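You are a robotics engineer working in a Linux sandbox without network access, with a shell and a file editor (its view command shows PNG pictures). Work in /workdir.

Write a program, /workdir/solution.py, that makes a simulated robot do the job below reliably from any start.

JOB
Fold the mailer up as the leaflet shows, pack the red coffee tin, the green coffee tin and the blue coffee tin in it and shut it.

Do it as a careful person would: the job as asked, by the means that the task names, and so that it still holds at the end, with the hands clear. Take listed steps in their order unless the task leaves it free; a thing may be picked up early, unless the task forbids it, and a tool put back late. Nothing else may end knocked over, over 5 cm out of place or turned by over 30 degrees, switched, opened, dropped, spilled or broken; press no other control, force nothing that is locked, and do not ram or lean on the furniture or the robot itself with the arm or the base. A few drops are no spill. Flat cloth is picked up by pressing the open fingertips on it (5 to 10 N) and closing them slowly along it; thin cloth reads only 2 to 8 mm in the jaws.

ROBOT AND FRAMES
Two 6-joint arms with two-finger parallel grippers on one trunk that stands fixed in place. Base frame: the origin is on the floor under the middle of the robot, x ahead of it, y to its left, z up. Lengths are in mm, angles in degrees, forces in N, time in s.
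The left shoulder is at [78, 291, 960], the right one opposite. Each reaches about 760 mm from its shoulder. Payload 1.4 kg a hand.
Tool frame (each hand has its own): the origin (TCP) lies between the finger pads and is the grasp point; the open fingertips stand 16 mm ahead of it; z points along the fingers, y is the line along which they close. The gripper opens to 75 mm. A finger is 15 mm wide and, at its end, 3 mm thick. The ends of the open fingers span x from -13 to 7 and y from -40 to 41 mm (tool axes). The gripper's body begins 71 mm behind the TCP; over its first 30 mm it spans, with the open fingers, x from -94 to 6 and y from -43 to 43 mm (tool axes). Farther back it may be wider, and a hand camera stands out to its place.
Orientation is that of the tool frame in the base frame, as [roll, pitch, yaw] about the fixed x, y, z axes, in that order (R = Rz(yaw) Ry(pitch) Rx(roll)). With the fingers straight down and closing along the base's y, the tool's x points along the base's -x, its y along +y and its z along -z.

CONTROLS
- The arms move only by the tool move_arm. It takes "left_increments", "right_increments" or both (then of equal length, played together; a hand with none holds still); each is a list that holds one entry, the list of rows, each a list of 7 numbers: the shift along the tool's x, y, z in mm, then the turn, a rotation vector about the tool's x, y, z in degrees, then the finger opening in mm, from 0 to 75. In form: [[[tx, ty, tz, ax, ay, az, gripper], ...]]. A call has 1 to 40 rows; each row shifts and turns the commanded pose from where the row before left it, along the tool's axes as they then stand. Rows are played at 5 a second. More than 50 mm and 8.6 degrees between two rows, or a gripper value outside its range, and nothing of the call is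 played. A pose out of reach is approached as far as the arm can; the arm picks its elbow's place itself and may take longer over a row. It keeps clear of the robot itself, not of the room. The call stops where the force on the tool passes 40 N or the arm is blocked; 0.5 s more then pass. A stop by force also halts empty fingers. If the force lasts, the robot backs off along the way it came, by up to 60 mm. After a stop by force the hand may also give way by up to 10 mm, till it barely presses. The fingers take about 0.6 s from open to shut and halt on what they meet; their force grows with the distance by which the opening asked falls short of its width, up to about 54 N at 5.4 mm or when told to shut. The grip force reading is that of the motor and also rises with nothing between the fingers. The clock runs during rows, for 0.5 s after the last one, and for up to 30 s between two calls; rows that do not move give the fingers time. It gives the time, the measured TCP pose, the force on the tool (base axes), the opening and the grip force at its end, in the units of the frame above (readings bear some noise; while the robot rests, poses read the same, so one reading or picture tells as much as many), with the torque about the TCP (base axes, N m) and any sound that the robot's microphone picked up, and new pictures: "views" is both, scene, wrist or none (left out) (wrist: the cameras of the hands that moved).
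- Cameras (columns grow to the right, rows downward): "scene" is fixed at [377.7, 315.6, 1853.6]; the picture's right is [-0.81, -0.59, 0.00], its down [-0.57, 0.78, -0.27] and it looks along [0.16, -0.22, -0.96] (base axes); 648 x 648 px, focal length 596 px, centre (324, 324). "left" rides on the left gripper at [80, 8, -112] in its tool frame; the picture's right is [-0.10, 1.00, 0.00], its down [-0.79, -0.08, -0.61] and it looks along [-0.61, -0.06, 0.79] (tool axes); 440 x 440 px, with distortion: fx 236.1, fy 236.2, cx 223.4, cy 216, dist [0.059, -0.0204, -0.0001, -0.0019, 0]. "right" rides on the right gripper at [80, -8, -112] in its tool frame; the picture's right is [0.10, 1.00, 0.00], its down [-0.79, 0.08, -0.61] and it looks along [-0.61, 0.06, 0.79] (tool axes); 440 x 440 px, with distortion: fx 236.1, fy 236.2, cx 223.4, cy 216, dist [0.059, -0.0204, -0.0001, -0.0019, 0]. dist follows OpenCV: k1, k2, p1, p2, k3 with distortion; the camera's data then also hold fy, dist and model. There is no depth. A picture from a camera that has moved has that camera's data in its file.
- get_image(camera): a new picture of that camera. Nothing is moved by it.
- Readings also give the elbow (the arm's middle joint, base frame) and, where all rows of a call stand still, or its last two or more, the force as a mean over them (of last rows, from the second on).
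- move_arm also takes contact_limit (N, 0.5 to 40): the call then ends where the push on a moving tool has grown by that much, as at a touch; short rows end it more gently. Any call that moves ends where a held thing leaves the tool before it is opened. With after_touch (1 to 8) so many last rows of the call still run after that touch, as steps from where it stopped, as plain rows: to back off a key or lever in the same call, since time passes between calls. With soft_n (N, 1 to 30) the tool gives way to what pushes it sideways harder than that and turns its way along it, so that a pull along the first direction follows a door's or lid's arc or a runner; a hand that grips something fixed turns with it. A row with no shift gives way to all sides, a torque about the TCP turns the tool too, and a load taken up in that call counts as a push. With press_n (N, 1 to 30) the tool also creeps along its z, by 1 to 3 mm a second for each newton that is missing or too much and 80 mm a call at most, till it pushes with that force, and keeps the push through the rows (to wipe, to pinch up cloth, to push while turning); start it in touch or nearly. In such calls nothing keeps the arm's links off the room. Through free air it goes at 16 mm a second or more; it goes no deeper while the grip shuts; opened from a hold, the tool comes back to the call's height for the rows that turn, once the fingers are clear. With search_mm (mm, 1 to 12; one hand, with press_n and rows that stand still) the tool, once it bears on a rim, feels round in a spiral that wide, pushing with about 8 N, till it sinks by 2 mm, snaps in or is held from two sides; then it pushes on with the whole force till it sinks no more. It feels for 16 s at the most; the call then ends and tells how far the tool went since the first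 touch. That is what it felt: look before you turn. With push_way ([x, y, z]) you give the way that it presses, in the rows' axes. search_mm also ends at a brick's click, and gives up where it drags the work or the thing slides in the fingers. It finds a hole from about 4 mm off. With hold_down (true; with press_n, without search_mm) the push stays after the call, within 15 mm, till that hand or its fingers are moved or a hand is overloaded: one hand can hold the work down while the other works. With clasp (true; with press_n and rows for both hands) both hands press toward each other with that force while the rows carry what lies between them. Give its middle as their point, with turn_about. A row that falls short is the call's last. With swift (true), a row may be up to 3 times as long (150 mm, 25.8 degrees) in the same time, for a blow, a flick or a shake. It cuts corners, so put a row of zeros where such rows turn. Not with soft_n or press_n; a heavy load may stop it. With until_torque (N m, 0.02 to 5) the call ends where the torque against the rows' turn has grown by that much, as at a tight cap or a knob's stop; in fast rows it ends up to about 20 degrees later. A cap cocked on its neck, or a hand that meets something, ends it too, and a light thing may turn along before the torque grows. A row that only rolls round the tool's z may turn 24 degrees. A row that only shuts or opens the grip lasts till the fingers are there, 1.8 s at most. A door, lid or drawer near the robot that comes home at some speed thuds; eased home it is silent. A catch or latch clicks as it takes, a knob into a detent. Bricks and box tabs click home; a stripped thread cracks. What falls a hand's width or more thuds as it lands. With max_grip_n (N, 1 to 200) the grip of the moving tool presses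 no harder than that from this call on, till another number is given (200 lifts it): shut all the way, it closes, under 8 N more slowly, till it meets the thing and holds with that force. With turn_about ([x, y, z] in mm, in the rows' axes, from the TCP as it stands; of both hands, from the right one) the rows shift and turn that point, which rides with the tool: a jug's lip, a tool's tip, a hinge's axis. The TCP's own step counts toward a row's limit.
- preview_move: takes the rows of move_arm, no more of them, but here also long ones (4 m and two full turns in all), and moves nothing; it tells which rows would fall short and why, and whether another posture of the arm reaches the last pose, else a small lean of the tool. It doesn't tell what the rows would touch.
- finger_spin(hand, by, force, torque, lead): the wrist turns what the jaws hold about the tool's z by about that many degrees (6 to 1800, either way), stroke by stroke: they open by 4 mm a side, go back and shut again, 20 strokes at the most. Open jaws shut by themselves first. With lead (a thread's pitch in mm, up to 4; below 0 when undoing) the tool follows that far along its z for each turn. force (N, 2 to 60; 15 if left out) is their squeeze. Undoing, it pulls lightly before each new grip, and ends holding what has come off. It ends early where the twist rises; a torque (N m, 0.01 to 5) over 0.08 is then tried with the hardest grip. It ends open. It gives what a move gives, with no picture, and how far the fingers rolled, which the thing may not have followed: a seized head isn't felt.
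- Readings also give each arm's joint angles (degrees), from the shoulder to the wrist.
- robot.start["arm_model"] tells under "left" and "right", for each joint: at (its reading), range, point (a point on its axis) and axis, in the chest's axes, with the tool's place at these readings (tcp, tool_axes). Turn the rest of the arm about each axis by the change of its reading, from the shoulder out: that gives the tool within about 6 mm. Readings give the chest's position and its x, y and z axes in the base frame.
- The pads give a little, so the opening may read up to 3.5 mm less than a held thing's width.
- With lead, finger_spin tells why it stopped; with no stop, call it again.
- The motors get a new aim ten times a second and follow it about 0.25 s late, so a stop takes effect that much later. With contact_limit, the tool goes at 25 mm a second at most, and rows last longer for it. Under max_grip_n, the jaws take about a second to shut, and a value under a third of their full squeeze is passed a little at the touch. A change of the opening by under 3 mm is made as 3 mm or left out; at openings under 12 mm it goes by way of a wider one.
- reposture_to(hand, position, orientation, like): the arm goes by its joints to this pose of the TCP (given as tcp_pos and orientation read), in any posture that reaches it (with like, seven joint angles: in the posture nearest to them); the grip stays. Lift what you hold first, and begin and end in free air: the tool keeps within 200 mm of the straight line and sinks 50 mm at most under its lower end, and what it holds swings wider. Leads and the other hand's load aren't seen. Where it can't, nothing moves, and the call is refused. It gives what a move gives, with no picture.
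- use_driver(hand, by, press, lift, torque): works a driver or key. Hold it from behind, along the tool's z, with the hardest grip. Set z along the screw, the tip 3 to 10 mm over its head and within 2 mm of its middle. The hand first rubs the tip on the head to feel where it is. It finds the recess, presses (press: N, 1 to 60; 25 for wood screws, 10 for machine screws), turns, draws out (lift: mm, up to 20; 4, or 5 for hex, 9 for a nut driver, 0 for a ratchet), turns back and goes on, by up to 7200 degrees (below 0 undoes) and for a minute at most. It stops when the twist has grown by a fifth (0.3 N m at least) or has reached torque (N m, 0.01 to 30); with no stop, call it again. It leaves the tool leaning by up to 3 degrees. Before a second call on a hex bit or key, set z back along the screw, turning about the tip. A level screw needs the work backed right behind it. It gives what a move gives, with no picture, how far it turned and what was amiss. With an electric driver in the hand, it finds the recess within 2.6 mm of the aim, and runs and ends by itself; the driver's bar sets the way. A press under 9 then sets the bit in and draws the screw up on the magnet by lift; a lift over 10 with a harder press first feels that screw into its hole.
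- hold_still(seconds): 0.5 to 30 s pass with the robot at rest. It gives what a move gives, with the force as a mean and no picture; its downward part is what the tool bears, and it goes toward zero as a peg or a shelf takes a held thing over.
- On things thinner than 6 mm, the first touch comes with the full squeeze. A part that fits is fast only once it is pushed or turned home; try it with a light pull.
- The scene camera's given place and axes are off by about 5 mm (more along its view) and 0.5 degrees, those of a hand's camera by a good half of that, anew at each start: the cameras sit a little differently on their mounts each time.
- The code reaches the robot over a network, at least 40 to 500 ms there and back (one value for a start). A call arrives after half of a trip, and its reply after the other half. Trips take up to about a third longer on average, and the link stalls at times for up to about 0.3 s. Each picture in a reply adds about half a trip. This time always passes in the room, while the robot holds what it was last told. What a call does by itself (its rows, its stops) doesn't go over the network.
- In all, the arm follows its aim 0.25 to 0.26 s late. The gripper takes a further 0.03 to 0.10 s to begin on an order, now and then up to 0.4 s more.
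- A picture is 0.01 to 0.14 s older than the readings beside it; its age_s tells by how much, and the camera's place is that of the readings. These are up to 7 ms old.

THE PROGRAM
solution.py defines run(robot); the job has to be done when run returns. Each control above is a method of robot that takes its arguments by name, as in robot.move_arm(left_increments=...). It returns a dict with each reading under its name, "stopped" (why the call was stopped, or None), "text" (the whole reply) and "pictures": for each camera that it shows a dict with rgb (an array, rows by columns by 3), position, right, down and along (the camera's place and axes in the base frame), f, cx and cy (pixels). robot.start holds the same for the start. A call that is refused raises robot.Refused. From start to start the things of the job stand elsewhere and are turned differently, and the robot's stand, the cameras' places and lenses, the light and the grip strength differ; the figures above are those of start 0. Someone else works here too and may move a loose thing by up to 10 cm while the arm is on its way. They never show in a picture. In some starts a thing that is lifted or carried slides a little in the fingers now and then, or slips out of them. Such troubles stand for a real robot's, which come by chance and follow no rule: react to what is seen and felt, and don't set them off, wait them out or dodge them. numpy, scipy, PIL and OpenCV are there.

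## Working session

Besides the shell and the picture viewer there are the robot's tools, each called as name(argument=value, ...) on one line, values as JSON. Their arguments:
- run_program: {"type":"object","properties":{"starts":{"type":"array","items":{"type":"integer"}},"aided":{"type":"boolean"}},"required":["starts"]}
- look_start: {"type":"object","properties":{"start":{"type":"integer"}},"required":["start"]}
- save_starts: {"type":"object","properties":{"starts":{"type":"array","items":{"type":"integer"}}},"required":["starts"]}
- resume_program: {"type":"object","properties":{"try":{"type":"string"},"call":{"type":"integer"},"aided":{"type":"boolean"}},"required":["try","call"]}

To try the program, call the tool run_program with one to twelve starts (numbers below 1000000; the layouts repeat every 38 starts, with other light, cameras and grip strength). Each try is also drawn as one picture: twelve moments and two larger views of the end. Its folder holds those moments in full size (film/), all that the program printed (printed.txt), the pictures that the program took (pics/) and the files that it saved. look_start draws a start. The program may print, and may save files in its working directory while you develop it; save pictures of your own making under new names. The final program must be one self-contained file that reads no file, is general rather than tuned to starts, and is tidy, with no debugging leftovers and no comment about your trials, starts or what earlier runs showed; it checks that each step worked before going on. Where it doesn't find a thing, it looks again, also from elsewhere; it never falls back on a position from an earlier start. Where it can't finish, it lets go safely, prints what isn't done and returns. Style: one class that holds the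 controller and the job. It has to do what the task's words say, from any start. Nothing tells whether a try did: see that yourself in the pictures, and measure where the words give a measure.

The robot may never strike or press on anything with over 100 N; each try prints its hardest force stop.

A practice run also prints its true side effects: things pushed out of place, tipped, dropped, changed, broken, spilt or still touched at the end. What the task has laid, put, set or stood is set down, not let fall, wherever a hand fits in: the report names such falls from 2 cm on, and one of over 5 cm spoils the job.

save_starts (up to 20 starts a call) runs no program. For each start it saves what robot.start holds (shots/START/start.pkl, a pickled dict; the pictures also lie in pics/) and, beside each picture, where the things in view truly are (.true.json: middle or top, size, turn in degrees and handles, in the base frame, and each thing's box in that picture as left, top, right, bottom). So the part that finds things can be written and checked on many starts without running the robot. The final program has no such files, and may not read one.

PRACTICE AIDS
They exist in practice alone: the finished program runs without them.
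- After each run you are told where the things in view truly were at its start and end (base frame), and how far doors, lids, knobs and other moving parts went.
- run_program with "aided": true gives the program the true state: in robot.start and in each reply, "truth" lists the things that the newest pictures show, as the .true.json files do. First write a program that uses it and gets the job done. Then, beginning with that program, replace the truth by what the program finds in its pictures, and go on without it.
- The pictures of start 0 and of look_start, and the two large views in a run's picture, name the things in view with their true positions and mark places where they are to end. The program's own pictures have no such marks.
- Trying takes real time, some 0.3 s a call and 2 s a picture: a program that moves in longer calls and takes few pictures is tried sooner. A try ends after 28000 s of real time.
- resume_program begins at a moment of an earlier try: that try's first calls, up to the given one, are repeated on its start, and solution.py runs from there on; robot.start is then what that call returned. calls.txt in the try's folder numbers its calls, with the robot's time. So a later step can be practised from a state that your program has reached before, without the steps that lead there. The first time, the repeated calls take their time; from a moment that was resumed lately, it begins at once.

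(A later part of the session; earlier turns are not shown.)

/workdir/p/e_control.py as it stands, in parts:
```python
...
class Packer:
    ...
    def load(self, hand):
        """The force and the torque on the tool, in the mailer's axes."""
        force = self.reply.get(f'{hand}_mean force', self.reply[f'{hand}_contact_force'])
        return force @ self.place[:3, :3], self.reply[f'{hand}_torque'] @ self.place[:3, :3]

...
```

run_program(starts=[108,109,110,111,113,114,117,122,130,135,140,144])

```text
start 108: the program ran to its end; ended at 1350 s after 503 calls; force stops 0; side effects: none; picture: runs/066_start108/film.png
truly, at the start (base frame, mm): mailer middle [419.0, 65.0, 741.0], turned -77.0 degrees; coffee tin middle [580.0, -233.0, 768.0], turned -71.0 degrees; mailer inside top [423.0, 66.0, 743.0], turned -77.0 degrees; coffee tin middle [496.0, -277.0, 768.0], turned -62.0 degrees; coffee tin middle [412.0, -322.0, 768.0], turned -53.0 degrees; mailer front wall middle [324.0, 43.0, 741.0], turned to 0.0 degrees (shut 90.0, open 0.0); mailer right front ear middle [355.0, -88.0, 741.0], turned to -0.0 degrees (shut 90.0, open 0.0); mailer left front ear middle [295.0, 175.0, 741.0], turned to -0.0 degrees (shut 90.0, open 0.0); mailer right outer wall middle [451.0, -72.0, 741.0], turned to 0.0 degrees (shut 90.0, open 0.0); sample board middle [496.0, -277.0, 745.0], turned -62.0 degrees; mailer left outer wall middle [388.0, 201.0, 741.0], turned to 0.0 degrees (shut 90.0, open 0.0); mailer right wall top middle [458.0, -106.0, 741.0], turned to 0.0 degrees (shut 90.0, open 0.0); mailer right inner wall middle [466.0, -139.0, 741.0], turned to 0.0 degrees (shut 90.0, open 0.0); mailer left wall top middle [380.0, 235.0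, 741.0], turned to 0.0 degrees (shut 90.0, open 0.0); mailer back wall middle [515.0, 87.0, 741.0], turned to -0.0 degrees (shut 90.0, open 0.0); mailer left inner wall middle [373.0, 269.0, 741.0], turned to 0.0 degrees (shut 90.0, open 0.0)
truly, at the end (base frame, mm): mailer middle [376.0, 49.0, 741.0], turned -85.0 degrees; mailer inside top [380.0, 49.0, 743.0], turned -85.0 degrees; mailer left wall top middle [367.0, 153.0, 805.0], turned to 80.5 degrees (shut 90.0, open 0.0); sample board middle [496.0, -277.0, 745.0], turned -62.0 degrees; mailer left front ear middle [330.0, 150.0, 772.0], turned to 89.6 degrees (shut 90.0, open 0.0); mailer left outer wall middle [367.0, 157.0, 773.0], turned to 89.6 degrees (shut 90.0, open 0.0); mailer left inner wall middle [367.0, 150.0, 775.0], turned to 98.7 degrees (shut 90.0, open 0.0); mailer left lid wing middle [367.0, 145.0, 779.0], turned to 90.7 degrees (shut 90.0, open 0.0); mailer left back ear middle [403.0, 156.0, 771.0], turned to 89.6 degrees (shut 90.0, open 0.0)
truly, parts that move: mailer front wall turns from 90 (shut) to 0 (open) degrees: 0 at the start, 0 to 161.6 on the way, 89.2 at the end; mailer right front ear turns from 90 (shut) to 0 (open) degrees: -0 at the start, -78.9 to 163.6 on the way, 89.6 at the end; mailer left front ear turns from 90 (shut) to 0 (open) degrees: -0 at the start, -78.9 to 163.6 on the way, 89.6 at the end; mailer right outer wall turns from 90 (shut) to 0 (open) degrees: 0 at the start, -0.1 to 90.4 on the way, 89.6 at the end; mailer left outer wall turns from 90 (shut) to 0 (open) degrees: 0 at the start, -0.1 to 90.3 on the way, 89.6 at the end; mailer right wall top turns from 90 (shut) to 0 (open) degrees: 0 at the start, -2.1 to 98.7 on the way, 80.3 at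 the end; mailer right inner wall turns from 90 (shut) to 0 (open) degrees: 0 at the start, 0 to 108.7 on the way, 98.9 at the end; mailer left wall top turns from 90 (shut) to 0 (open) degrees: 0 at the start, -4.2 to 98.3 on the way, 80.5 at the end
The mailer is folded, packed and shut.

start 109: the program ran to its end; ended at 1533 s after 538 calls; force stops 0; side effects: none; picture: runs/066_start109/film.png
truly, at the start (base frame, mm): mailer middle [348.0, 135.0, 741.0], turned -108.0 degrees; coffee tin middle [405.0, -245.0, 768.0], turned 69.0 degrees; mailer inside top [352.0, 133.0, 743.0], turned -108.0 degrees; coffee tin middle [497.0, -266.0, 768.0], turned 78.0 degrees; coffee tin middle [590.0, -286.0, 768.0], turned 87.0 degrees; mailer right front ear middle [214.0, 37.0, 741.0], turned to -0.0 degrees (shut 90.0, open 0.0); mailer front wall middle [255.0, 165.0, 741.0], turned to 0.0 degrees (shut 90.0, open 0.0); mailer right outer wall middle [304.0, 2.0, 741.0], turned to 0.0 degrees (shut 90.0, open 0.0); mailer right wall top middle [293.0, -31.0, 741.0], turned to 0.0 degrees (shut 90.0, open 0.0); mailer right inner wall middle [282.0, -64.0, 741.0], turned to 0.0 degrees (shut 90.0, open 0.0); mailer right back ear middle [398.0, -24.0, 741.0], turned to 0.0 degrees (shut 90.0, open 0.0); mailer back wall middle [441.0, 104.0, 741.0], turned to -0.0 degrees (shut 90.0, open 0.0); mailer left front ear middle [299.0, 293.0, 741.0], turned to -0.0 degrees (shut 90.0, open 0.0); mailer left outer wall middle [392.0, 267.0, 741.0], turned to 0.0 degrees (shut 90.0, open 0.0); mailer left wall top middle [403.0, 301.0, 741.0], turned to 0.0 degrees (shut 90.0, open 0.0); mailer right lid wing middle [496.0, -42.0, 741.0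], turned to 0.0 degrees (shut 90.0, open 0.0)
truly, at the end (base frame, mm): mailer middle [393.0, 36.0, 741.0], turned -83.0 degrees; coffee tin middle [373.0, 95.0, 761.0], turned 143.0 degrees; mailer inside top [397.0, 36.0, 743.0], turned -83.0 degrees; coffee tin middle [386.0, -17.0, 761.0], turned 167.0 degrees; mailer left wall top middle [381.0, 140.0, 805.0], turned to 80.2 degrees (shut 90.0, open 0.0); sample board middle [497.0, -266.0, 745.0], turned 78.0 degrees; mailer left outer wall middle [381.0, 144.0, 773.0], turned to 89.6 degrees (shut 90.0, open 0.0); mailer left inner wall middle [382.0, 137.0, 775.0], turned to 99.1 degrees (shut 90.0, open 0.0); mailer left back ear middle [417.0, 144.0, 771.0], turned to 89.6 degrees (shut 90.0, open 0.0)
truly, parts that move: mailer right front ear turns from 90 (shut) to 0 (open) degrees: -0 at the start, -78.9 to 164.6 on the way, 89.6 at the end; mailer front wall turns from 90 (shut) to 0 (open) degrees: 0 at the start, 0 to 161.7 on the way, 89.2 at the end; mailer right outer wall turns from 90 (shut) to 0 (open) degrees: 0 at the start, -0.1 to 90.4 on the way, 89.7 at the end; mailer right wall top turns from 90 (shut) to 0 (open) degrees: 0 at the start, -3.8 to 98.5 on the way, 79.8 at the end; mailer right inner wall turns from 90 (shut) to 0 (open) degrees: 0 at the start, 0 to 110.3 on the way, 99.4 at the end; mailer right back ear turns from 90 (shut) to 0 (open) degrees: 0 at the start, -55.1 to 170 on the way, 89.6 at the end; mailer back wall turns from 90 (shut) to 0 (open) degrees: -0 at the start, -0 to 157.1 on the way, 91.2 at the end; mailer left front ear turns from 90 (shut) to 0 (open) degrees: -0 at the start, -78.9 to 164.4 on the way, 89.6 at the end
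The mailer is folded, packed and shut.

start 110: the program ran to its end; ended at 1556 s after 521 calls; force stops 0; side effects: none; picture: runs/066_start110/film.png
truly, at the start (base frame, mm): mailer middle [278.0, 90.0, 741.0], turned -85.0 degrees; coffee tin middle [462.0, -237.0, 768.0], turned 20.0 degrees; mailer inside top [282.0, 90.0, 743.0], turned -85.0 degrees; coffee tin middle [508.0, -320.0, 768.0], turned 29.0 degrees; coffee tin middle [554.0, -403.0, 768.0], turned 38.0 degrees; mailer right outer wall middle [291.0, -50.0, 741.0], turned to 0.0 degrees (shut 90.0, open 0.0); mailer front wall middle [181.0, 81.0, 741.0], turned to 0.0 degrees (shut 90.0, open 0.0); mailer right front ear middle [194.0, -53.0, 741.0], turned to -0.0 degrees (shut 90.0, open 0.0); mailer right wall top middle [294.0, -84.0, 741.0], turned to 0.0 degrees (shut 90.0, open 0.0); mailer back wall middle [376.0, 99.0, 741.0], turned to -0.0 degrees (shut 90.0, open 0.0); mailer right back ear middle [386.0, -36.0, 741.0], turned to 0.0 degrees (shut 90.0, open 0.0); mailer right inner wall middle [297.0, -119.0, 741.0], turned to 0.0 degrees (shut 90.0, open 0.0); mailer left outer wall middle [266.0, 229.0, 741.0], turned to 0.0 degrees (shut 90.0, open 0.0); mailer left front ear middle [170.0, 215.0, 741.0], turned to -0.0 degrees (shut 90.0, open 0.0); mailer lid middle [472.0, 107.0, 741.0], turned to 0.0 degrees (shut 90.0, open 0.0); mailer right lid wing middle [484.0, -13.0, 741.0], turned to 0.0 degrees (shut 90.0, open 0.0)
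truly, at the end (base frame, mm): mailer middle [376.0, 40.0, 741.0], turned -94.0 degrees; mailer left wall top middle [382.0, 145.0, 805.0], turned to 80.0 degrees (shut 90.0, open 0.0); mailer left front ear middle [345.0, 147.0, 772.0], turned to 89.6 degrees (shut 90.0, open 0.0); mailer left outer wall middle [382.0, 148.0, 773.0], turned to 89.6 degrees (shut 90.0, open 0.0); mailer left inner wall middle [382.0, 141.0, 775.0], turned to 99.2 degrees (shut 90.0, open 0.0); mailer left lid wing middle [381.0, 136.0, 779.0], turned to 91.4 degrees (shut 90.0, open 0.0)
truly, parts that move: mailer right outer wall turns from 90 (shut) to 0 (open) degrees: 0 at the start, -0.1 to 90.4 on the way, 89.6 at the end; mailer front wall turns from 90 (shut) to 0 (open) degrees: 0 at the start, 0 to 161.5 on the way, 89.2 at the end; mailer right front ear turns from 90 (shut) to 0 (open) degrees: -0 at the start, -78.8 to 161.4 on the way, 89.6 at the end; mailer right wall top turns from 90 (shut) to 0 (open) degrees: 0 at the start, -4.6 to 97.9 on the way, 80 at the end; mailer back wall turns from 90 (shut) to 0 (open) degrees: -0 at the start, -0 to 158.6 on the way, 91.2 at the end; mailer right back ear turns from 90 (shut) to 0 (open) degrees: 0 at the start, -60 to 170.2 on the way, 89.6 at the end; mailer right inner wall turns from 90 (shut) to 0 (open) degrees: 0 at the start, 0 to 110.3 on the way, 99.4 at the end; mailer left outer wall turns from 90 (shut) to 0 (open) degrees: 0 at the start, -0.1 to 90.4 on the way, 89.6 at the end
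The mailer is folded, packed and shut.

start 111: the program ran to its end; ended at 1434 s after 479 calls; force stops 0; side effects: none; picture: runs/066_start111/film.png
truly, at the start (base frame, mm): mailer middle [340.0, 181.0, 741.0], turned -75.0 degrees; coffee tin middle [517.0, -184.0, 768.0], turned -86.0 degrees; mailer inside top [344.0, 182.0, 743.0], turned -75.0 degrees; coffee tin middle [424.0, -205.0, 768.0], turned -77.0 degrees; coffee tin middle [331.0, -226.0, 768.0], turned -68.0 degrees; mailer back wall middle [435.0, 206.0, 741.0], turned to -0.0 degrees (shut 90.0, open 0.0); mailer front wall middle [245.0, 156.0, 741.0], turned to 0.0 degrees (shut 90.0, open 0.0); mailer right outer wall middle [375.0, 45.0, 741.0], turned to 0.0 degrees (shut 90.0, open 0.0); mailer right back ear middle [468.0, 75.0, 741.0], turned to 0.0 degrees (shut 90.0, open 0.0); mailer left outer wall middle [305.0, 316.0, 741.0], turned to 0.0 degrees (shut 90.0, open 0.0); mailer right wall top middle [384.0, 12.0, 741.0], turned to 0.0 degrees (shut 90.0, open 0.0); mailer right front ear middle [280.0, 26.0, 741.0], turned to -0.0 degrees (shut 90.0, open 0.0); mailer left back ear middle [400.0, 336.0, 741.0], turned to 0.0 degrees (shut 90.0, open 0.0); mailer lid middle [528.0, 230.0, 741.0], turned to 0.0 degrees (shut 90.0, open 0.0); mailer left front ear middle [212.0, 287.0, 741.0], turned to -0.0 degrees (shut 90.0, open 0.0); mailer left wall top middle [296.0, 350.0, 741.0], turned to 0.0 degrees (shut 90.0, open 0.0)
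truly, at the end (base frame, mm): mailer middle [390.0, 39.0, 741.0], turned -89.0 degrees; coffee tin middle [372.0, 96.0, 761.0], turned -13.0 degrees; mailer inside top [394.0, 39.0, 743.0], turned -89.0 degrees; coffee tin middle [397.0, 42.0, 761.0], turned 17.0 degrees; sample board middle [424.0, -205.0, 745.0], turned -77.0 degrees
truly, parts that move: mailer back wall turns from 90 (shut) to 0 (open) degrees: -0 at the start, -0 to 160.6 on the way, 91.2 at the end; mailer front wall turns from 90 (shut) to 0 (open) degrees: 0 at the start, 0 to 161.5 on the way, 89.2 at the end; mailer right outer wall turns from 90 (shut) to 0 (open) degrees: 0 at the start, -0.1 to 90.4 on the way, 89.6 at the end; mailer right back ear turns from 90 (shut) to 0 (open) degrees: 0 at the start, -67.8 to 166.3 on the way, 89.6 at the end; mailer left outer wall turns from 90 (shut) to 0 (open) degrees: 0 at the start, -0.1 to 90.2 on the way, 89.6 at the end; mailer right wall top turns from 90 (shut) to 0 (open) degrees: 0 at the start, -1.3 to 99 on the way, 80.5 at the end; mailer right front ear turns from 90 (shut) to 0 (open) degrees: -0 at the start, -78.7 to 163.7 on the way, 89.6 at the end; mailer left back ear turns from 90 (shut) to 0 (open) degrees: 0 at the start, -67 to 166.4 on the way, 89.6 at the end
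The mailer is folded, packed and shut.

start 113: the program ran to its end; ended at 1382 s after 480 calls; force stops 0; side effects: none; picture: runs/066_start113/film.png
truly, at the start (base frame, mm): mailer middle [338.0, 70.0, 741.0], turned -85.0 degrees; coffee tin middle [571.0, -418.0, 768.0], turned 160.0 degrees; mailer inside top [342.0, 71.0, 743.0], turned -85.0 degrees; coffee tin middle [590.0, -325.0, 768.0], turned 169.0 degrees; coffee tin middle [608.0, -232.0, 768.0], turned 178.0 degrees; mailer front wall middle [241.0, 61.0, 741.0], turned to 0.0 degrees (shut 90.0, open 0.0); mailer right front ear middle [255.0, -73.0, 741.0], turned to -0.0 degrees (shut 90.0, open 0.0); mailer right outer wall middle [351.0, -69.0, 741.0], turned to 0.0 degrees (shut 90.0, open 0.0); mailer right wall top middle [355.0, -104.0, 741.0], turned to 0.0 degrees (shut 90.0, open 0.0); mailer back wall middle [436.0, 79.0, 741.0], turned to -0.0 degrees (shut 90.0, open 0.0); mailer right inner wall middle [358.0, -138.0, 741.0], turned to 0.0 degrees (shut 90.0, open 0.0); mailer left front ear middle [229.0, 195.0, 741.0], turned to -0.0 degrees (shut 90.0, open 0.0); mailer right back ear middle [447.0, -55.0, 741.0], turned to 0.0 degrees (shut 90.0, open 0.0); mailer left outer wall middle [325.0, 210.0, 741.0], turned to 0.0 degrees (shut 90.0, open 0.0); mailer left wall top middle [322.0, 244.0, 741.0], turned to 0.0 degrees (shut 90.0, open 0.0); mailer left back ear middle [422.0, 213.0, 741.0], turned to 0.0 degrees (shut 90.0, open 0.0)
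truly, at the end (base frame, mm): mailer middle [385.0, 27.0, 741.0], turned -96.0 degrees; coffee tin middle [375.0, 84.0, 761.0], turned -107.0 degrees; mailer inside top [389.0, 27.0, 743.0], turned -96.0 degrees; coffee tin middle [361.0, -26.0, 761.0], turned -107.0 degrees; coffee tin middle [394.0, 32.0, 761.0], turned -117.0 degrees; mailer left wall top middle [396.0, 132.0, 805.0], turned to 80.3 degrees (shut 90.0, open 0.0); mailer left front ear middle [359.0, 136.0, 772.0], turned to 89.6 degrees (shut 90.0, open 0.0); mailer left outer wall middle [396.0, 135.0, 773.0], turned to 89.6 degrees (shut 90.0, open 0.0); mailer left inner wall middle [395.0, 128.0, 775.0], turned to 99.0 degrees (shut 90.0, open 0.0); mailer left lid wing middle [394.0, 124.0, 779.0], turned to 90.8 degrees (shut 90.0, open 0.0)
truly, parts that move: mailer front wall turns from 90 (shut) to 0 (open) degrees: 0 at the start, 0 to 161.5 on the way, 89.2 at the end; mailer right front ear turns from 90 (shut) to 0 (open) degrees: -0 at the start, -78.9 to 162.1 on the way, 89.6 at the end; mailer right outer wall turns from 90 (shut) to 0 (open) degrees: 0 at the start, -0.1 to 90.4 on the way, 89.6 at the end; mailer right wall top turns from 90 (shut) to 0 (open) degrees: 0 at the start, -3.6 to 98.5 on the way, 80.8 at the end; mailer back wall turns from 90 (shut) to 0 (open) degrees: -0 at the start, -0 to 160.5 on the way, 91.2 at the end; mailer right inner wall turns from 90 (shut) to 0 (open) degrees: 0 at the start, 0 to 110.7 on the way, 98.5 at the end; mailer left front ear turns from 90 (shut) to 0 (open) degrees: -0 at the start, -78.9 to 164.9 on the way, 89.6 at the end; mailer right back ear turns from 90 (shut) to 0 (open) degrees: 0 at the start, -65.6 to 164.7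 on the way, 89.6 at the end
pack the blue tin: the blue tin is not where it was
The mailer is folded, packed and shut.

start 114: the program ran to its end; ended at 1463 s after 521 calls; force stops 0; side effects: none; picture: runs/066_start114/film.png
truly, at the start (base frame, mm): mailer middle [409.0, 267.0, 741.0], turned -108.0 degrees; coffee tin middle [682.0, -241.0, 768.0], turned -139.0 degrees; mailer inside top [413.0, 266.0, 743.0], turned -108.0 degrees; coffee tin middle [609.0, -180.0, 768.0], turned -130.0 degrees; coffee tin middle [536.0, -119.0, 768.0], turned -121.0 degrees; mailer right front ear middle [275.0, 169.0, 741.0], turned to -0.0 degrees (shut 90.0, open 0.0); mailer right wall top middle [355.0, 101.0, 741.0], turned to 0.0 degrees (shut 90.0, open 0.0); mailer right outer wall middle [366.0, 134.0, 741.0], turned to 0.0 degrees (shut 90.0, open 0.0); mailer right inner wall middle [344.0, 68.0, 741.0], turned to 0.0 degrees (shut 90.0, open 0.0); mailer right back ear middle [459.0, 109.0, 741.0], turned to 0.0 degrees (shut 90.0, open 0.0); mailer front wall middle [316.0, 297.0, 741.0], turned to 0.0 degrees (shut 90.0, open 0.0); mailer back wall middle [502.0, 237.0, 741.0], turned to -0.0 degrees (shut 90.0, open 0.0); mailer right lid wing middle [558.0, 92.0, 741.0], turned to 0.0 degrees (shut 90.0, open 0.0); mailer left front ear middle [358.0, 425.0, 741.0], turned to -0.0 degrees (shut 90.0, open 0.0); mailer lid middle [594.0, 207.0, 741.0], turned to 0.0 degrees (shut 90.0, open 0.0); mailer left outer wall middle [452.0, 400.0, 741.0], turned to 0.0 degrees (shut 90.0, open 0.0)
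truly, at the end (base frame, mm): mailer middle [370.0, 55.0, 741.0], turned -81.0 degrees; coffee tin middle [384.0, 59.0, 761.0], turned -77.0 degrees
truly, parts that move: mailer right front ear turns from 90 (shut) to 0 (open) degrees: -0 at the start, -78.3 to 164.5 on the way, 89.6 at the end; mailer right wall top turns from 90 (shut) to 0 (open) degrees: 0 at the start, -4.4 to 97.8 on the way, 80.6 at the end; mailer right outer wall turns from 90 (shut) to 0 (open) degrees: 0 at the start, -0.1 to 90.3 on the way, 89.6 at the end; mailer right inner wall turns from 90 (shut) to 0 (open) degrees: 0 at the start, 0 to 109.7 on the way, 98.7 at the end; mailer right back ear turns from 90 (shut) to 0 (open) degrees: 0 at the start, -62.2 to 168.6 on the way, 89.6 at the end; mailer front wall turns from 90 (shut) to 0 (open) degrees: 0 at the start, 0 to 161.3 on the way, 89.2 at the end; mailer back wall turns from 90 (shut) to 0 (open) degrees: -0 at the start, -0 to 159.3 on the way, 91.2 at the end; mailer right lid wing turns from 90 (shut) to 0 (open) degrees: 0 at the start, -1.3 to 172 on the way, 90.4 at the end
The mailer is folded, packed and shut.

start 117: the program ran to its end; ended at 1441 s after 521 calls; force stops 0; side effects: none; picture: runs/066_start117/film.png
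truly, at the start (base frame, mm): mailer middle [435.0, 203.0, 741.0], turned -103.0 degrees; coffee tin middle [570.0, -126.0, 768.0], turned -87.0 degrees; mailer inside top [439.0, 203.0, 743.0], turned -103.0 degrees; coffee tin middle [477.0, -145.0, 768.0], turned -78.0 degrees; coffee tin middle [384.0, -165.0, 768.0], turned -69.0 degrees; mailer right front ear middle [311.0, 93.0, 741.0], turned to -0.0 degrees (shut 90.0, open 0.0); mailer front wall middle [340.0, 225.0, 741.0], turned to 0.0 degrees (shut 90.0, open 0.0); mailer right outer wall middle [404.0, 67.0, 741.0], turned to 0.0 degrees (shut 90.0, open 0.0); mailer right wall top middle [396.0, 33.0, 741.0], turned to 0.0 degrees (shut 90.0, open 0.0); mailer right inner wall middle [389.0, -1.0, 741.0], turned to 0.0 degrees (shut 90.0, open 0.0); mailer left front ear middle [370.0, 356.0, 741.0], turned to -0.0 degrees (shut 90.0, open 0.0); mailer right back ear middle [499.0, 51.0, 741.0], turned to 0.0 degrees (shut 90.0, open 0.0); mailer back wall middle [531.0, 182.0, 741.0], turned to -0.0 degrees (shut 90.0, open 0.0); mailer left outer wall middle [466.0, 340.0, 741.0], turned to 0.0 degrees (shut 90.0, open 0.0); mailer left wall top middle [474.0, 374.0, 741.0], turned to 0.0 degrees (shut 90.0, open 0.0); mailer left back ear middle [559.0, 314.0, 741.0], turned to 0.0 degrees (shut 90.0, open 0.0)
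truly, at the end (base frame, mm): mailer middle [389.0, 53.0, 741.0], turned -97.0 degrees; mailer inside top [393.0, 53.0, 743.0], turned -97.0 degrees; mailer left wall top middle [401.0, 157.0, 805.0], turned to 78.8 degrees (shut 90.0, open 0.0); mailer left front ear middle [364.0, 162.0, 772.0], turned to 89.6 degrees (shut 90.0, open 0.0); mailer left outer wall middle [402.0, 161.0, 773.0], turned to 89.7 degrees (shut 90.0, open 0.0); mailer left inner wall middle [401.0, 154.0, 775.0], turned to 100.4 degrees (shut 90.0, open 0.0); mailer left lid wing middle [400.0, 149.0, 779.0], turned to 90.2 degrees (shut 90.0, open 0.0)
truly, parts that move: mailer right front ear turns from 90 (shut) to 0 (open) degrees: -0 at the start, -78.7 to 163.4 on the way, 89.6 at the end; mailer front wall turns from 90 (shut) to 0 (open) degrees: 0 at the start, 0 to 161.5 on the way, 88.7 at the end; mailer right outer wall turns from 90 (shut) to 0 (open) degrees: 0 at the start, -0.1 to 90.4 on the way, 89.6 at the end; mailer right wall top turns from 90 (shut) to 0 (open) degrees: 0 at the start, -2.7 to 98.5 on the way, 80.9 at the end; mailer right inner wall turns from 90 (shut) to 0 (open) degrees: 0 at the start, 0 to 109.9 on the way, 98.4 at the end; mailer left front ear turns from 90 (shut) to 0 (open) degrees: -0 at the start, -78.7 to 160.4 on the way, 89.6 at the end; mailer right back ear turns from 90 (shut) to 0 (open) degrees: 0 at the start, -65 to 168.2 on the way, 89.6 at the end; mailer back wall turns from 90 (shut) to 0 (open) degrees: -0 at the start, -0.1 to 160.3 on the way, 91.2 at the end
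The mailer is folded, packed and shut.

start 122: the program ran to its end; ended at 1510 s after 533 calls; force stops 1, the hardest at 40 N; side effects: none; picture: runs/066_start122/film.png
truly, at the start (base frame, mm): mailer middle [338.0, 153.0, 741.0], turned -106.0 degrees; coffee tin middle [488.0, -324.0, 768.0], turned 168.0 degrees; mailer inside top [342.0, 152.0, 743.0], turned -106.0 degrees; coffee tin middle [493.0, -229.0, 768.0], turned 177.0 degrees; coffee tin middle [497.0, -134.0, 768.0], turned -174.0 degrees; mailer right outer wall middle [299.0, 18.0, 741.0], turned to 0.0 degrees (shut 90.0, open 0.0); mailer right wall top middle [290.0, -15.0, 741.0], turned to 0.0 degrees (shut 90.0, open 0.0); mailer right back ear middle [394.0, -3.0, 741.0], turned to 0.0 degrees (shut 90.0, open 0.0); mailer right front ear middle [208.0, 50.0, 741.0], turned to -0.0 degrees (shut 90.0, open 0.0); mailer back wall middle [432.0, 126.0, 741.0], turned to -0.0 degrees (shut 90.0, open 0.0); mailer right inner wall middle [280.0, -48.0, 741.0], turned to 0.0 degrees (shut 90.0, open 0.0); mailer front wall middle [244.0, 180.0, 741.0], turned to 0.0 degrees (shut 90.0, open 0.0); mailer right lid wing middle [493.0, -17.0, 741.0], turned to 0.0 degrees (shut 90.0, open 0.0); mailer lid middle [525.0, 99.0, 741.0], turned to 0.0 degrees (shut 90.0, open 0.0); mailer left outer wall middle [377.0, 287.0, 741.0], turned to 0.0 degrees (shut 90.0, open 0.0); mailer left back ear middle [468.0, 256.0, 741.0], turned to 0.0 degrees (shut 90.0, open 0.0)
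truly, at the end (base frame, mm): mailer middle [371.0, 54.0, 741.0], turned -80.0 degrees; mailer inside top [375.0, 54.0, 743.0], turned -80.0 degrees; mailer left wall top middle [353.0, 157.0, 805.0], turned to 80.7 degrees (shut 90.0, open 0.0); mailer left front ear middle [317.0, 151.0, 772.0], turned to 89.6 degrees (shut 90.0, open 0.0); mailer left outer wall middle [353.0, 161.0, 773.0], turned to 89.6 degrees (shut 90.0, open 0.0); mailer left inner wall middle [354.0, 154.0, 775.0], turned to 98.6 degrees (shut 90.0, open 0.0); mailer left lid wing middle [354.0, 149.0, 779.0], turned to 91.0 degrees (shut 90.0, open 0.0); sample board middle [493.0, -229.0, 745.0], turned 177.0 degrees; mailer left back ear middle [389.0, 163.0, 771.0], turned to 89.6 degrees (shut 90.0, open 0.0)
truly, parts that move: mailer right outer wall turns from 90 (shut) to 0 (open) degrees: 0 at the start, -0.1 to 90.4 on the way, 89.6 at the end; mailer right wall top turns from 90 (shut) to 0 (open) degrees: 0 at the start, -2.6 to 98.7 on the way, 80.5 at the end; mailer right back ear turns from 90 (shut) to 0 (open) degrees: 0 at the start, -71.2 to 172 on the way, 89.6 at the end; mailer right front ear turns from 90 (shut) to 0 (open) degrees: -0 at the start, -78.9 to 162.3 on the way, 89.6 at the end; mailer back wall turns from 90 (shut) to 0 (open) degrees: -0 at the start, -0 to 160.9 on the way, 91.2 at the end; mailer right inner wall turns from 90 (shut) to 0 (open) degrees: 0 at the start, 0 to 110.4 on the way, 98.8 at the end; mailer front wall turns from 90 (shut) to 0 (open) degrees: 0 at the start, 0 to 161.5 on the way, 89.2 at the end; mailer right lid wing turns from 90 (shut) to 0 (open) degrees: 0 at the start, 0 to 172 on the way, 91.1 at the end
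lift the front edge: stopped in row 3 (left hand): the force on the tool passed its limit at 40 N (the readings are from after the stop); the commanded pose is now the measured one
The mailer is folded, packed and shut.

start 130: the program ran to its end; ended at 1428 s after 503 calls; force stops 0; side effects: none; picture: runs/066_start130/film.png
truly, at the start (base frame, mm): mailer middle [373.0, 143.0, 741.0], turned -110.0 degrees; coffee tin middle [454.0, -338.0, 768.0], turned 160.0 degrees; mailer inside top [376.0, 142.0, 743.0], turned -110.0 degrees; coffee tin middle [472.0, -244.0, 768.0], turned 169.0 degrees; coffee tin middle [490.0, -151.0, 768.0], turned 178.0 degrees; mailer right outer wall middle [324.0, 12.0, 741.0], turned to 0.0 degrees (shut 90.0, open 0.0); mailer right front ear middle [235.0, 50.0, 741.0], turned to -0.0 degrees (shut 90.0, open 0.0); mailer front wall middle [281.0, 177.0, 741.0], turned to 0.0 degrees (shut 90.0, open 0.0); mailer right wall top middle [312.0, -21.0, 741.0], turned to 0.0 degrees (shut 90.0, open 0.0); sample board middle [472.0, -244.0, 745.0], turned 169.0 degrees; mailer right inner wall middle [300.0, -53.0, 741.0], turned to 0.0 degrees (shut 90.0, open 0.0); mailer right back ear middle [417.0, -17.0, 741.0], turned to 0.0 degrees (shut 90.0, open 0.0); mailer back wall middle [465.0, 109.0, 741.0], turned to -0.0 degrees (shut 90.0, open 0.0); mailer left outer wall middle [421.0, 274.0, 741.0], turned to 0.0 degrees (shut 90.0, open 0.0); mailer left front ear middle [328.0, 303.0, 741.0], turned to -0.0 degrees (shut 90.0, open 0.0); mailer right lid wing middle [515.0, -38.0, 741.0], turned to 0.0 degrees (shut 90.0, open 0.0)
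truly, at the end (base frame, mm): mailer middle [386.0, 48.0, 741.0], turned -90.0 degrees; coffee tin middle [371.0, 114.0, 761.0], turned -112.0 degrees; mailer inside top [390.0, 48.0, 743.0], turned -90.0 degrees; coffee tin middle [374.0, -5.0, 761.0], turned -121.0 degrees; coffee tin middle [394.0, 62.0, 761.0], turned -106.0 degrees; sample board middle [472.0, -244.0, 745.0], turned 169.0 degrees; mailer left wall top middle [386.0, 153.0, 805.0], turned to 79.8 degrees (shut 90.0, open 0.0); mailer left outer wall middle [386.0, 156.0, 773.0], turned to 89.7 degrees (shut 90.0, open 0.0); mailer left inner wall middle [386.0, 149.0, 775.0], turned to 99.5 degrees (shut 90.0, open 0.0); mailer left lid wing middle [385.0, 144.0, 779.0], turned to 90.6 degrees (shut 90.0, open 0.0)
truly, parts that move: mailer right outer wall turns from 90 (shut) to 0 (open) degrees: 0 at the start, -0.1 to 90.4 on the way, 89.6 at the end; mailer right front ear turns from 90 (shut) to 0 (open) degrees: -0 at the start, -78.9 to 160.6 on the way, 89.6 at the end; mailer front wall turns from 90 (shut) to 0 (open) degrees: 0 at the start, 0 to 161.6 on the way, 89.2 at the end; mailer right wall top turns from 90 (shut) to 0 (open) degrees: 0 at the start, -2.5 to 98.7 on the way, 80.4 at the end; mailer right inner wall turns from 90 (shut) to 0 (open) degrees: 0 at the start, 0 to 109.8 on the way, 98.9 at the end; mailer right back ear turns from 90 (shut) to 0 (open) degrees: 0 at the start, -70 to 168.3 on the way, 89.6 at the end; mailer back wall turns from 90 (shut) to 0 (open) degrees: -0 at the start, -0.1 to 161.4 on the way, 91.2 at the end; mailer left outer wall turns from 90 (shut) to 0 (open) degrees: 0 at the start, -0.1 to 90.4 on the way, 89.7 at the end
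The mailer is folded, packed and shut.

start 135: the program ran to its end; ended at 1451 s after 531 calls; force stops 0; side effects: none; picture: runs/066_start135/film.png
truly, at the start (base frame, mm): mailer middle [375.0, 208.0, 741.0], turned -80.0 degrees; coffee tin middle [471.0, -110.0, 768.0], turned -83.0 degrees; mailer inside top [379.0, 209.0, 743.0], turned -80.0 degrees; coffee tin middle [380.0, -137.0, 768.0], turned -74.0 degrees; coffee tin middle [289.0, -163.0, 768.0], turned -65.0 degrees; mailer front wall middle [279.0, 192.0, 741.0], turned to 0.0 degrees (shut 90.0, open 0.0); mailer left front ear middle [257.0, 325.0, 741.0], turned to -0.0 degrees (shut 90.0, open 0.0); mailer left outer wall middle [352.0, 346.0, 741.0], turned to 0.0 degrees (shut 90.0, open 0.0); mailer back wall middle [472.0, 225.0, 741.0], turned to -0.0 degrees (shut 90.0, open 0.0); mailer right front ear middle [303.0, 59.0, 741.0], turned to -0.0 degrees (shut 90.0, open 0.0); mailer right outer wall middle [399.0, 70.0, 741.0], turned to 0.0 degrees (shut 90.0, open 0.0); mailer left wall top middle [346.0, 381.0, 741.0], turned to 0.0 degrees (shut 90.0, open 0.0); mailer left back ear middle [448.0, 357.0, 741.0], turned to 0.0 degrees (shut 90.0, open 0.0); mailer right wall top middle [405.0, 36.0, 741.0], turned to 0.0 degrees (shut 90.0, open 0.0); mailer left inner wall middle [340.0, 414.0, 741.0], turned to 0.0 degrees (shut 90.0, open 0.0); mailer right back ear middle [493.0, 92.0, 741.0], turned to 0.0 degrees (shut 90.0, open 0.0)
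truly, at the end (base frame, mm): mailer middle [372.0, 80.0, 741.0], turned -91.0 degrees; coffee tin middle [358.0, 140.0, 761.0], turned -22.0 degrees; mailer inside top [376.0, 80.0, 743.0], turned -91.0 degrees; coffee tin middle [381.0, 84.0, 761.0], turned -42.0 degrees; mailer left wall top middle [373.0, 185.0, 805.0], turned to 80.0 degrees (shut 90.0, open 0.0); mailer left front ear middle [336.0, 185.0, 772.0], turned to 89.6 degrees (shut 90.0, open 0.0); mailer left outer wall middle [373.0, 188.0, 773.0], turned to 89.6 degrees (shut 90.0, open 0.0); mailer left inner wall middle [373.0, 181.0, 775.0], turned to 99.3 degrees (shut 90.0, open 0.0); mailer left lid wing middle [372.0, 176.0, 779.0], turned to 90.5 degrees (shut 90.0, open 0.0); mailer left back ear middle [409.0, 184.0, 771.0], turned to 89.6 degrees (shut 90.0, open 0.0)
truly, parts that move: mailer front wall turns from 90 (shut) to 0 (open) degrees: 0 at the start, 0 to 161.6 on the way, 89.2 at the end; mailer left front ear turns from 90 (shut) to 0 (open) degrees: -0 at the start, -78.9 to 163.5 on the way, 89.6 at the end; mailer left outer wall turns from 90 (shut) to 0 (open) degrees: 0 at the start, -0.1 to 90.4 on the way, 89.6 at the end; mailer back wall turns from 90 (shut) to 0 (open) degrees: -0 at the start, -0.1 to 160.6 on the way, 91.2 at the end; mailer right front ear turns from 90 (shut) to 0 (open) degrees: -0 at the start, -78.9 to 161.4 on the way, 89.6 at the end; mailer right outer wall turns from 90 (shut) to 0 (open) degrees: 0 at the start, -0.1 to 90.4 on the way, 89.6 at the end; mailer left wall top turns from 90 (shut) to 0 (open) degrees: 0 at the start, -2.9 to 98.3 on the way, 80 at the end; mailer left back ear turns from 90 (shut) to 0 (open) degrees: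 0 at the start, -66.7 to 163.9 on the way, 89.6 at the end
looking at the blank: out of reach
The mailer is folded, packed and shut.

start 140: the program ran to its end; ended at 1427 s after 493 calls; force stops 0; side effects: none; picture: runs/066_start140/film.png
truly, at the start (base frame, mm): mailer middle [347.0, 191.0, 741.0], turned -77.0 degrees; coffee tin middle [570.0, -127.0, 768.0], turned -27.0 degrees; mailer inside top [351.0, 192.0, 743.0], turned -77.0 degrees; coffee tin middle [541.0, -217.0, 768.0], turned -18.0 degrees; coffee tin middle [512.0, -308.0, 768.0], turned -9.0 degrees; mailer right front ear middle [282.0, 38.0, 741.0], turned to -0.0 degrees (shut 90.0, open 0.0); mailer front wall middle [252.0, 170.0, 741.0], turned to 0.0 degrees (shut 90.0, open 0.0); mailer right outer wall middle [378.0, 55.0, 741.0], turned to 0.0 degrees (shut 90.0, open 0.0); mailer right wall top middle [386.0, 21.0, 741.0], turned to 0.0 degrees (shut 90.0, open 0.0); mailer right inner wall middle [393.0, -13.0, 741.0], turned to 0.0 degrees (shut 90.0, open 0.0); mailer right back ear middle [471.0, 81.0, 741.0], turned to 0.0 degrees (shut 90.0, open 0.0); mailer left front ear middle [223.0, 301.0, 741.0], turned to -0.0 degrees (shut 90.0, open 0.0); mailer back wall middle [443.0, 213.0, 741.0], turned to -0.0 degrees (shut 90.0, open 0.0); mailer left outer wall middle [316.0, 328.0, 741.0], turned to 0.0 degrees (shut 90.0, open 0.0); mailer left wall top middle [308.0, 362.0, 741.0], turned to 0.0 degrees (shut 90.0, open 0.0); mailer left back ear middle [412.0, 344.0, 741.0], turned to 0.0 degrees (shut 90.0, open 0.0)
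truly, at the end (base frame, mm): mailer middle [401.0, 47.0, 741.0], turned -80.0 degrees; mailer inside top [405.0, 47.0, 743.0], turned -80.0 degrees; mailer left wall top middle [383.0, 150.0, 805.0], turned to 80.3 degrees (shut 90.0, open 0.0); mailer left front ear middle [347.0, 144.0, 772.0], turned to 89.6 degrees (shut 90.0, open 0.0)
truly, parts that move: mailer right front ear turns from 90 (shut) to 0 (open) degrees: -0 at the start, -78.6 to 163.9 on the way, 89.6 at the end; mailer front wall turns from 90 (shut) to 0 (open) degrees: 0 at the start, 0 to 161.4 on the way, 89.2 at the end; mailer right outer wall turns from 90 (shut) to 0 (open) degrees: 0 at the start, -0.1 to 90.4 on the way, 89.6 at the end; mailer right wall top turns from 90 (shut) to 0 (open) degrees: 0 at the start, -1.7 to 98.4 on the way, 80.4 at the end; mailer right inner wall turns from 90 (shut) to 0 (open) degrees: 0 at the start, 0 to 109.7 on the way, 98.8 at the end; mailer right back ear turns from 90 (shut) to 0 (open) degrees: 0 at the start, -67.3 to 171.7 on the way, 89.6 at the end; mailer left front ear turns from 90 (shut) to 0 (open) degrees: -0 at the start, -78.6 to 163.4 on the way, 89.6 at the end; mailer back wall turns from 90 (shut) to 0 (open) degrees: -0 at the start, -0 to 161 on the way, 91.2 at the end
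fold the tuck flap: out of reach
The mailer is folded, packed and shut.

start 144: the program ran to its end; ended at 1638 s after 529 calls; force stops 0; side effects: none; picture: runs/066_start144/film.png
truly, at the start (base frame, mm): mailer middle [293.0, 209.0, 741.0], turned -76.0 degrees; coffee tin middle [567.0, -94.0, 768.0], turned -88.0 degrees; mailer inside top [297.0, 210.0, 743.0], turned -76.0 degrees; coffee tin middle [474.0, -112.0, 768.0], turned -79.0 degrees; coffee tin middle [381.0, -130.0, 768.0], turned -70.0 degrees; mailer back wall middle [389.0, 232.0, 741.0], turned to -0.0 degrees (shut 90.0, open 0.0); mailer right inner wall middle [343.0, 6.0, 741.0], turned to 0.0 degrees (shut 90.0, open 0.0); mailer front wall middle [198.0, 186.0, 741.0], turned to 0.0 degrees (shut 90.0, open 0.0); mailer left outer wall middle [260.0, 345.0, 741.0], turned to 0.0 degrees (shut 90.0, open 0.0); mailer left back ear middle [355.0, 363.0, 741.0], turned to 0.0 degrees (shut 90.0, open 0.0); mailer right outer wall middle [326.0, 73.0, 741.0], turned to 0.0 degrees (shut 90.0, open 0.0); mailer right wall top middle [335.0, 39.0, 741.0], turned to 0.0 degrees (shut 90.0, open 0.0); mailer right back ear middle [419.0, 101.0, 741.0], turned to 0.0 degrees (shut 90.0, open 0.0); sample board middle [474.0, -112.0, 745.0], turned -79.0 degrees; mailer lid middle [482.0, 255.0, 741.0], turned to 0.0 degrees (shut 90.0, open 0.0); mailer left wall top middle [252.0, 379.0, 741.0], turned to 0.0 degrees (shut 90.0, open 0.0)
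truly, at the end (base frame, mm): mailer middle [359.0, 57.0, 741.0], turned -83.0 degrees; coffee tin middle [369.0, 63.0, 761.0], turned -13.0 degrees
truly, parts that move: mailer back wall turns from 90 (shut) to 0 (open) degrees: -0 at the start, -0 to 161 on the way, 91.2 at the end; mailer right inner wall turns from 90 (shut) to 0 (open) degrees: 0 at the start, 0 to 109.7 on the way, 98.9 at the end; mailer front wall turns from 90 (shut) to 0 (open) degrees: 0 at the start, 0 to 161.6 on the way, 89.2 at the end; mailer left outer wall turns from 90 (shut) to 0 (open) degrees: 0 at the start, -0.1 to 90.4 on the way, 89.6 at the end; mailer left back ear turns from 90 (shut) to 0 (open) degrees: 0 at the start, -70.1 to 169 on the way, 89.6 at the end; mailer right outer wall turns from 90 (shut) to 0 (open) degrees: 0 at the start, -0.1 to 90.3 on the way, 89.6 at the end; mailer right wall top turns from 90 (shut) to 0 (open) degrees: 0 at the start, -3.6 to 98.4 on the way, 80.3 at the end; mailer right back ear turns from 90 (shut) to 0 (open) degrees: 0 at the start, -72.3 to 169.1 on the way, 89.6 at the end
The mailer is folded, packed and shut.
```

```bash
cd /workdir && ls runs | tail -14 && ls runs/066_start108 runs/066_start108/film && cat w/ends.py && python3 w/ends.py 066 && cmp <(cat p/[a-g]_*.py) solution.py && echo "solution.py = final build"
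```

```text
065_start96
065_start99
066_start108
066_start109
066_start110
066_start111
066_start113
066_start114
066_start117
066_start122
066_start130
066_start135
066_start140
066_start144
runs/066_start108:
calls.txt
film
film.png
pics
printed.txt
solution.py

runs/066_start108/film:
00_0s.png
01_105s.png
02_231s.png
03_366s.png
04_542s.png
05_691s.png
06_828s.png
07_985s.png
08_1123s.png
09_1187s.png
10_1275s.png
11_1350s.png
import sys,glob,re,json,numpy as np
from PIL import Image,ImageDraw
fs=sorted(glob.glob(f'/workdir/runs/{sys.argv[1]}_start*'),key=lambda f:int(re.search(r'start(\d+)',f).group(1)))
W=Image.new('RGB',(4*330,(len(fs)+3)//4*330))
for i,f in enumerate(fs):
    p=sorted(glob.glob(f+'/pics/*_scene.png'),key=lambda s:int(re.search(r'(\d+)_scene',s).group(1)))[-1]; c=json.load(open(p[:-4]+'.json'))
    d=np.array([395,45,790])-c['position']; z=d@np.array(c['along']); u=c['cx']+c['f']*(d@np.array(c['right']))/z; v=c['cy']+c['f']*(d@np.array(c['down']))/z; r=c['f']/z*185
    im=Image.open(p).convert('RGB').crop((int(u-r),int(v-r),int(u+r),int(v+r))).resize((330,330),Image.LANCZOS); ImageDraw.Draw(im).text((4,4),f.split('start')[-1],fill='yellow')
    W.paste(im,(i%4*330,i//4*330))
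W.save('/workdir/w/m.png')
solution.py = final build
```

View /workdir/w/m.png

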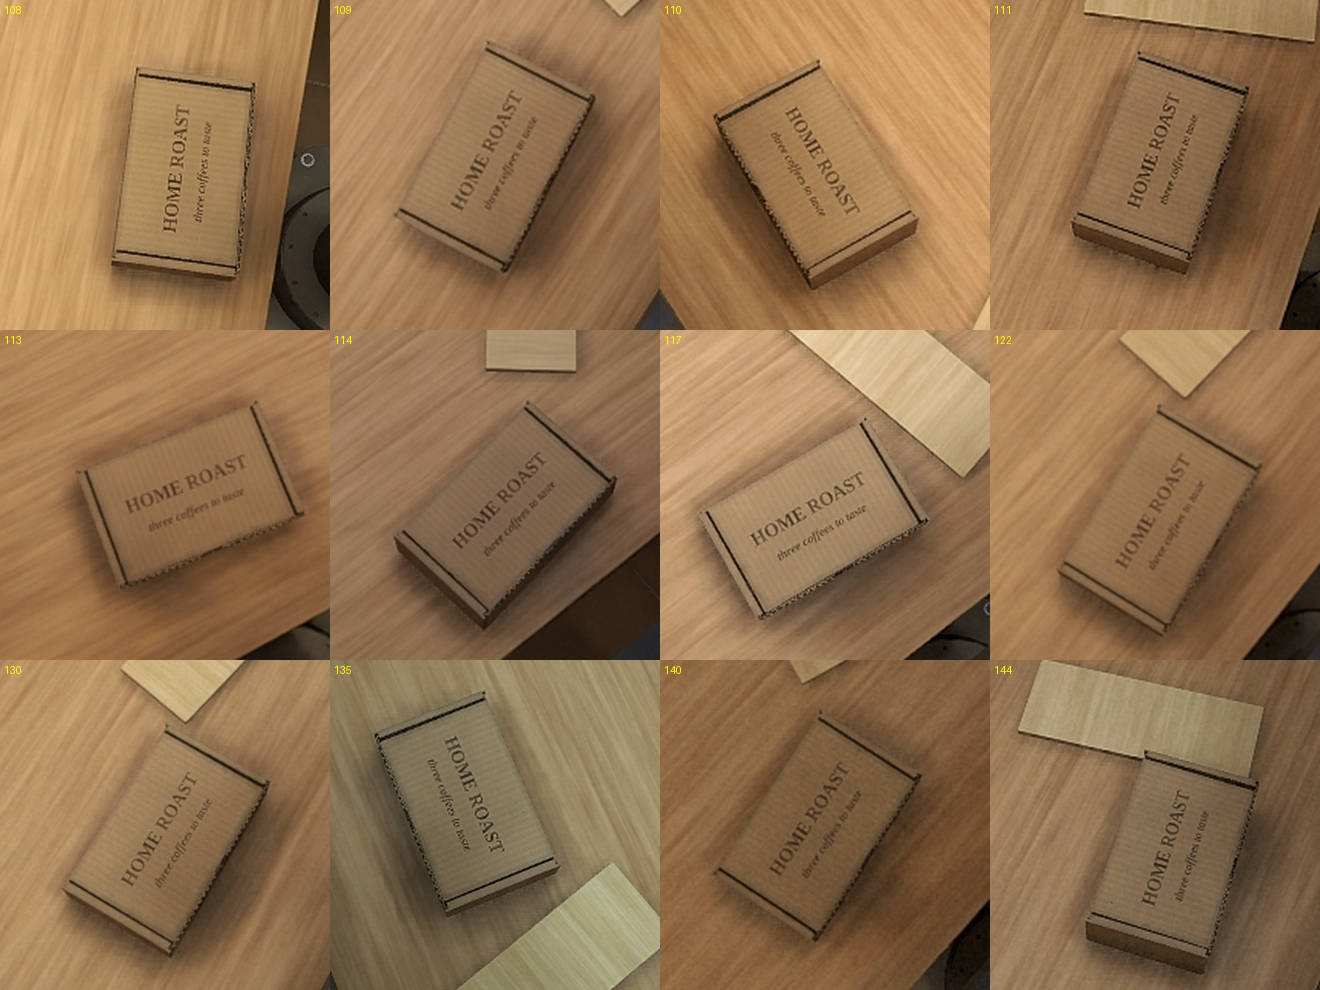

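```bash
cd /workdir && cat > w/before.py <<'EOF'
import sys,glob,re,json,numpy as np
from PIL import Image,ImageDraw
back=int(sys.argv[2])
fs=sorted(glob.glob(f'/workdir/runs/{sys.argv[1]}_start*'),key=lambda f:int(re.search(r'start(\d+)',f).group(1)))
W=Image.new('RGB',(4*330,(len(fs)+3)//4*330))
for i,f in enumerate(fs):
    p=sorted(glob.glob(f+'/pics/*_scene.png'),key=lambda s:int(re.search(r'(\d+)_scene',s).group(1)))[-back]; c=json.load(open(p[:-4]+'.json'))
    d=np.array([395,45,790])-c['position']; z=d@np.array(c['along']); u=c['cx']+c['f']*(d@np.array(c['right']))/z; v=c['cy']+c['f']*(d@np.array(c['down']))/z; r=c['f']/z*185
    im=Image.open(p).convert('RGB').crop((int(u-r),int(v-r),int(u+r),int(v+r))).resize((330,330),Image.LANCZOS); ImageDraw.Draw(im).text((4,4),f.split('start')[-1],fill='yellow')
    W.paste(im,(i%4*330,i//4*330))
W.save('/workdir/w/m2.png')
EOF
python3 w/before.py 066 3; for d in runs/066_start*; do echo "== $d"; cat $d/printed.txt; done; grep -n -i "stop\|thud\|left the tool" runs/066_start*/calls.txt | cut -c1-260 | head -20; head -5 runs/066_start122/calls.txt
```

```text
== runs/066_start108
The mailer is folded, packed and shut.
== runs/066_start109
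The mailer is folded, packed and shut.
== runs/066_start110
The mailer is folded, packed and shut.
== runs/066_start111
The mailer is folded, packed and shut.
== runs/066_start113
pack the blue tin: the blue tin is not where it was
The mailer is folded, packed and shut.
== runs/066_start114
The mailer is folded, packed and shut.
== runs/066_start117
The mailer is folded, packed and shut.
== runs/066_start122
lift the front edge: stopped in row 3 (left hand): the force on the tool passed its limit at 40 N (the readings are from after the stop); the commanded pose is now the measured one
The mailer is folded, packed and shut.
== runs/066_start130
The mailer is folded, packed and shut.
== runs/066_start135
looking at the blank: out of reach
The mailer is folded, packed and shut.
== runs/066_start140
fold the tuck flap: out of reach
The mailer is folded, packed and shut.
== runs/066_start144
The mailer is folded, packed and shut.
1 4.5 s move_arm
2 5.4 s reposture_to
3 6.3 s reposture_to
4 6.5 s get_image
5 8.9 s move_arm
```

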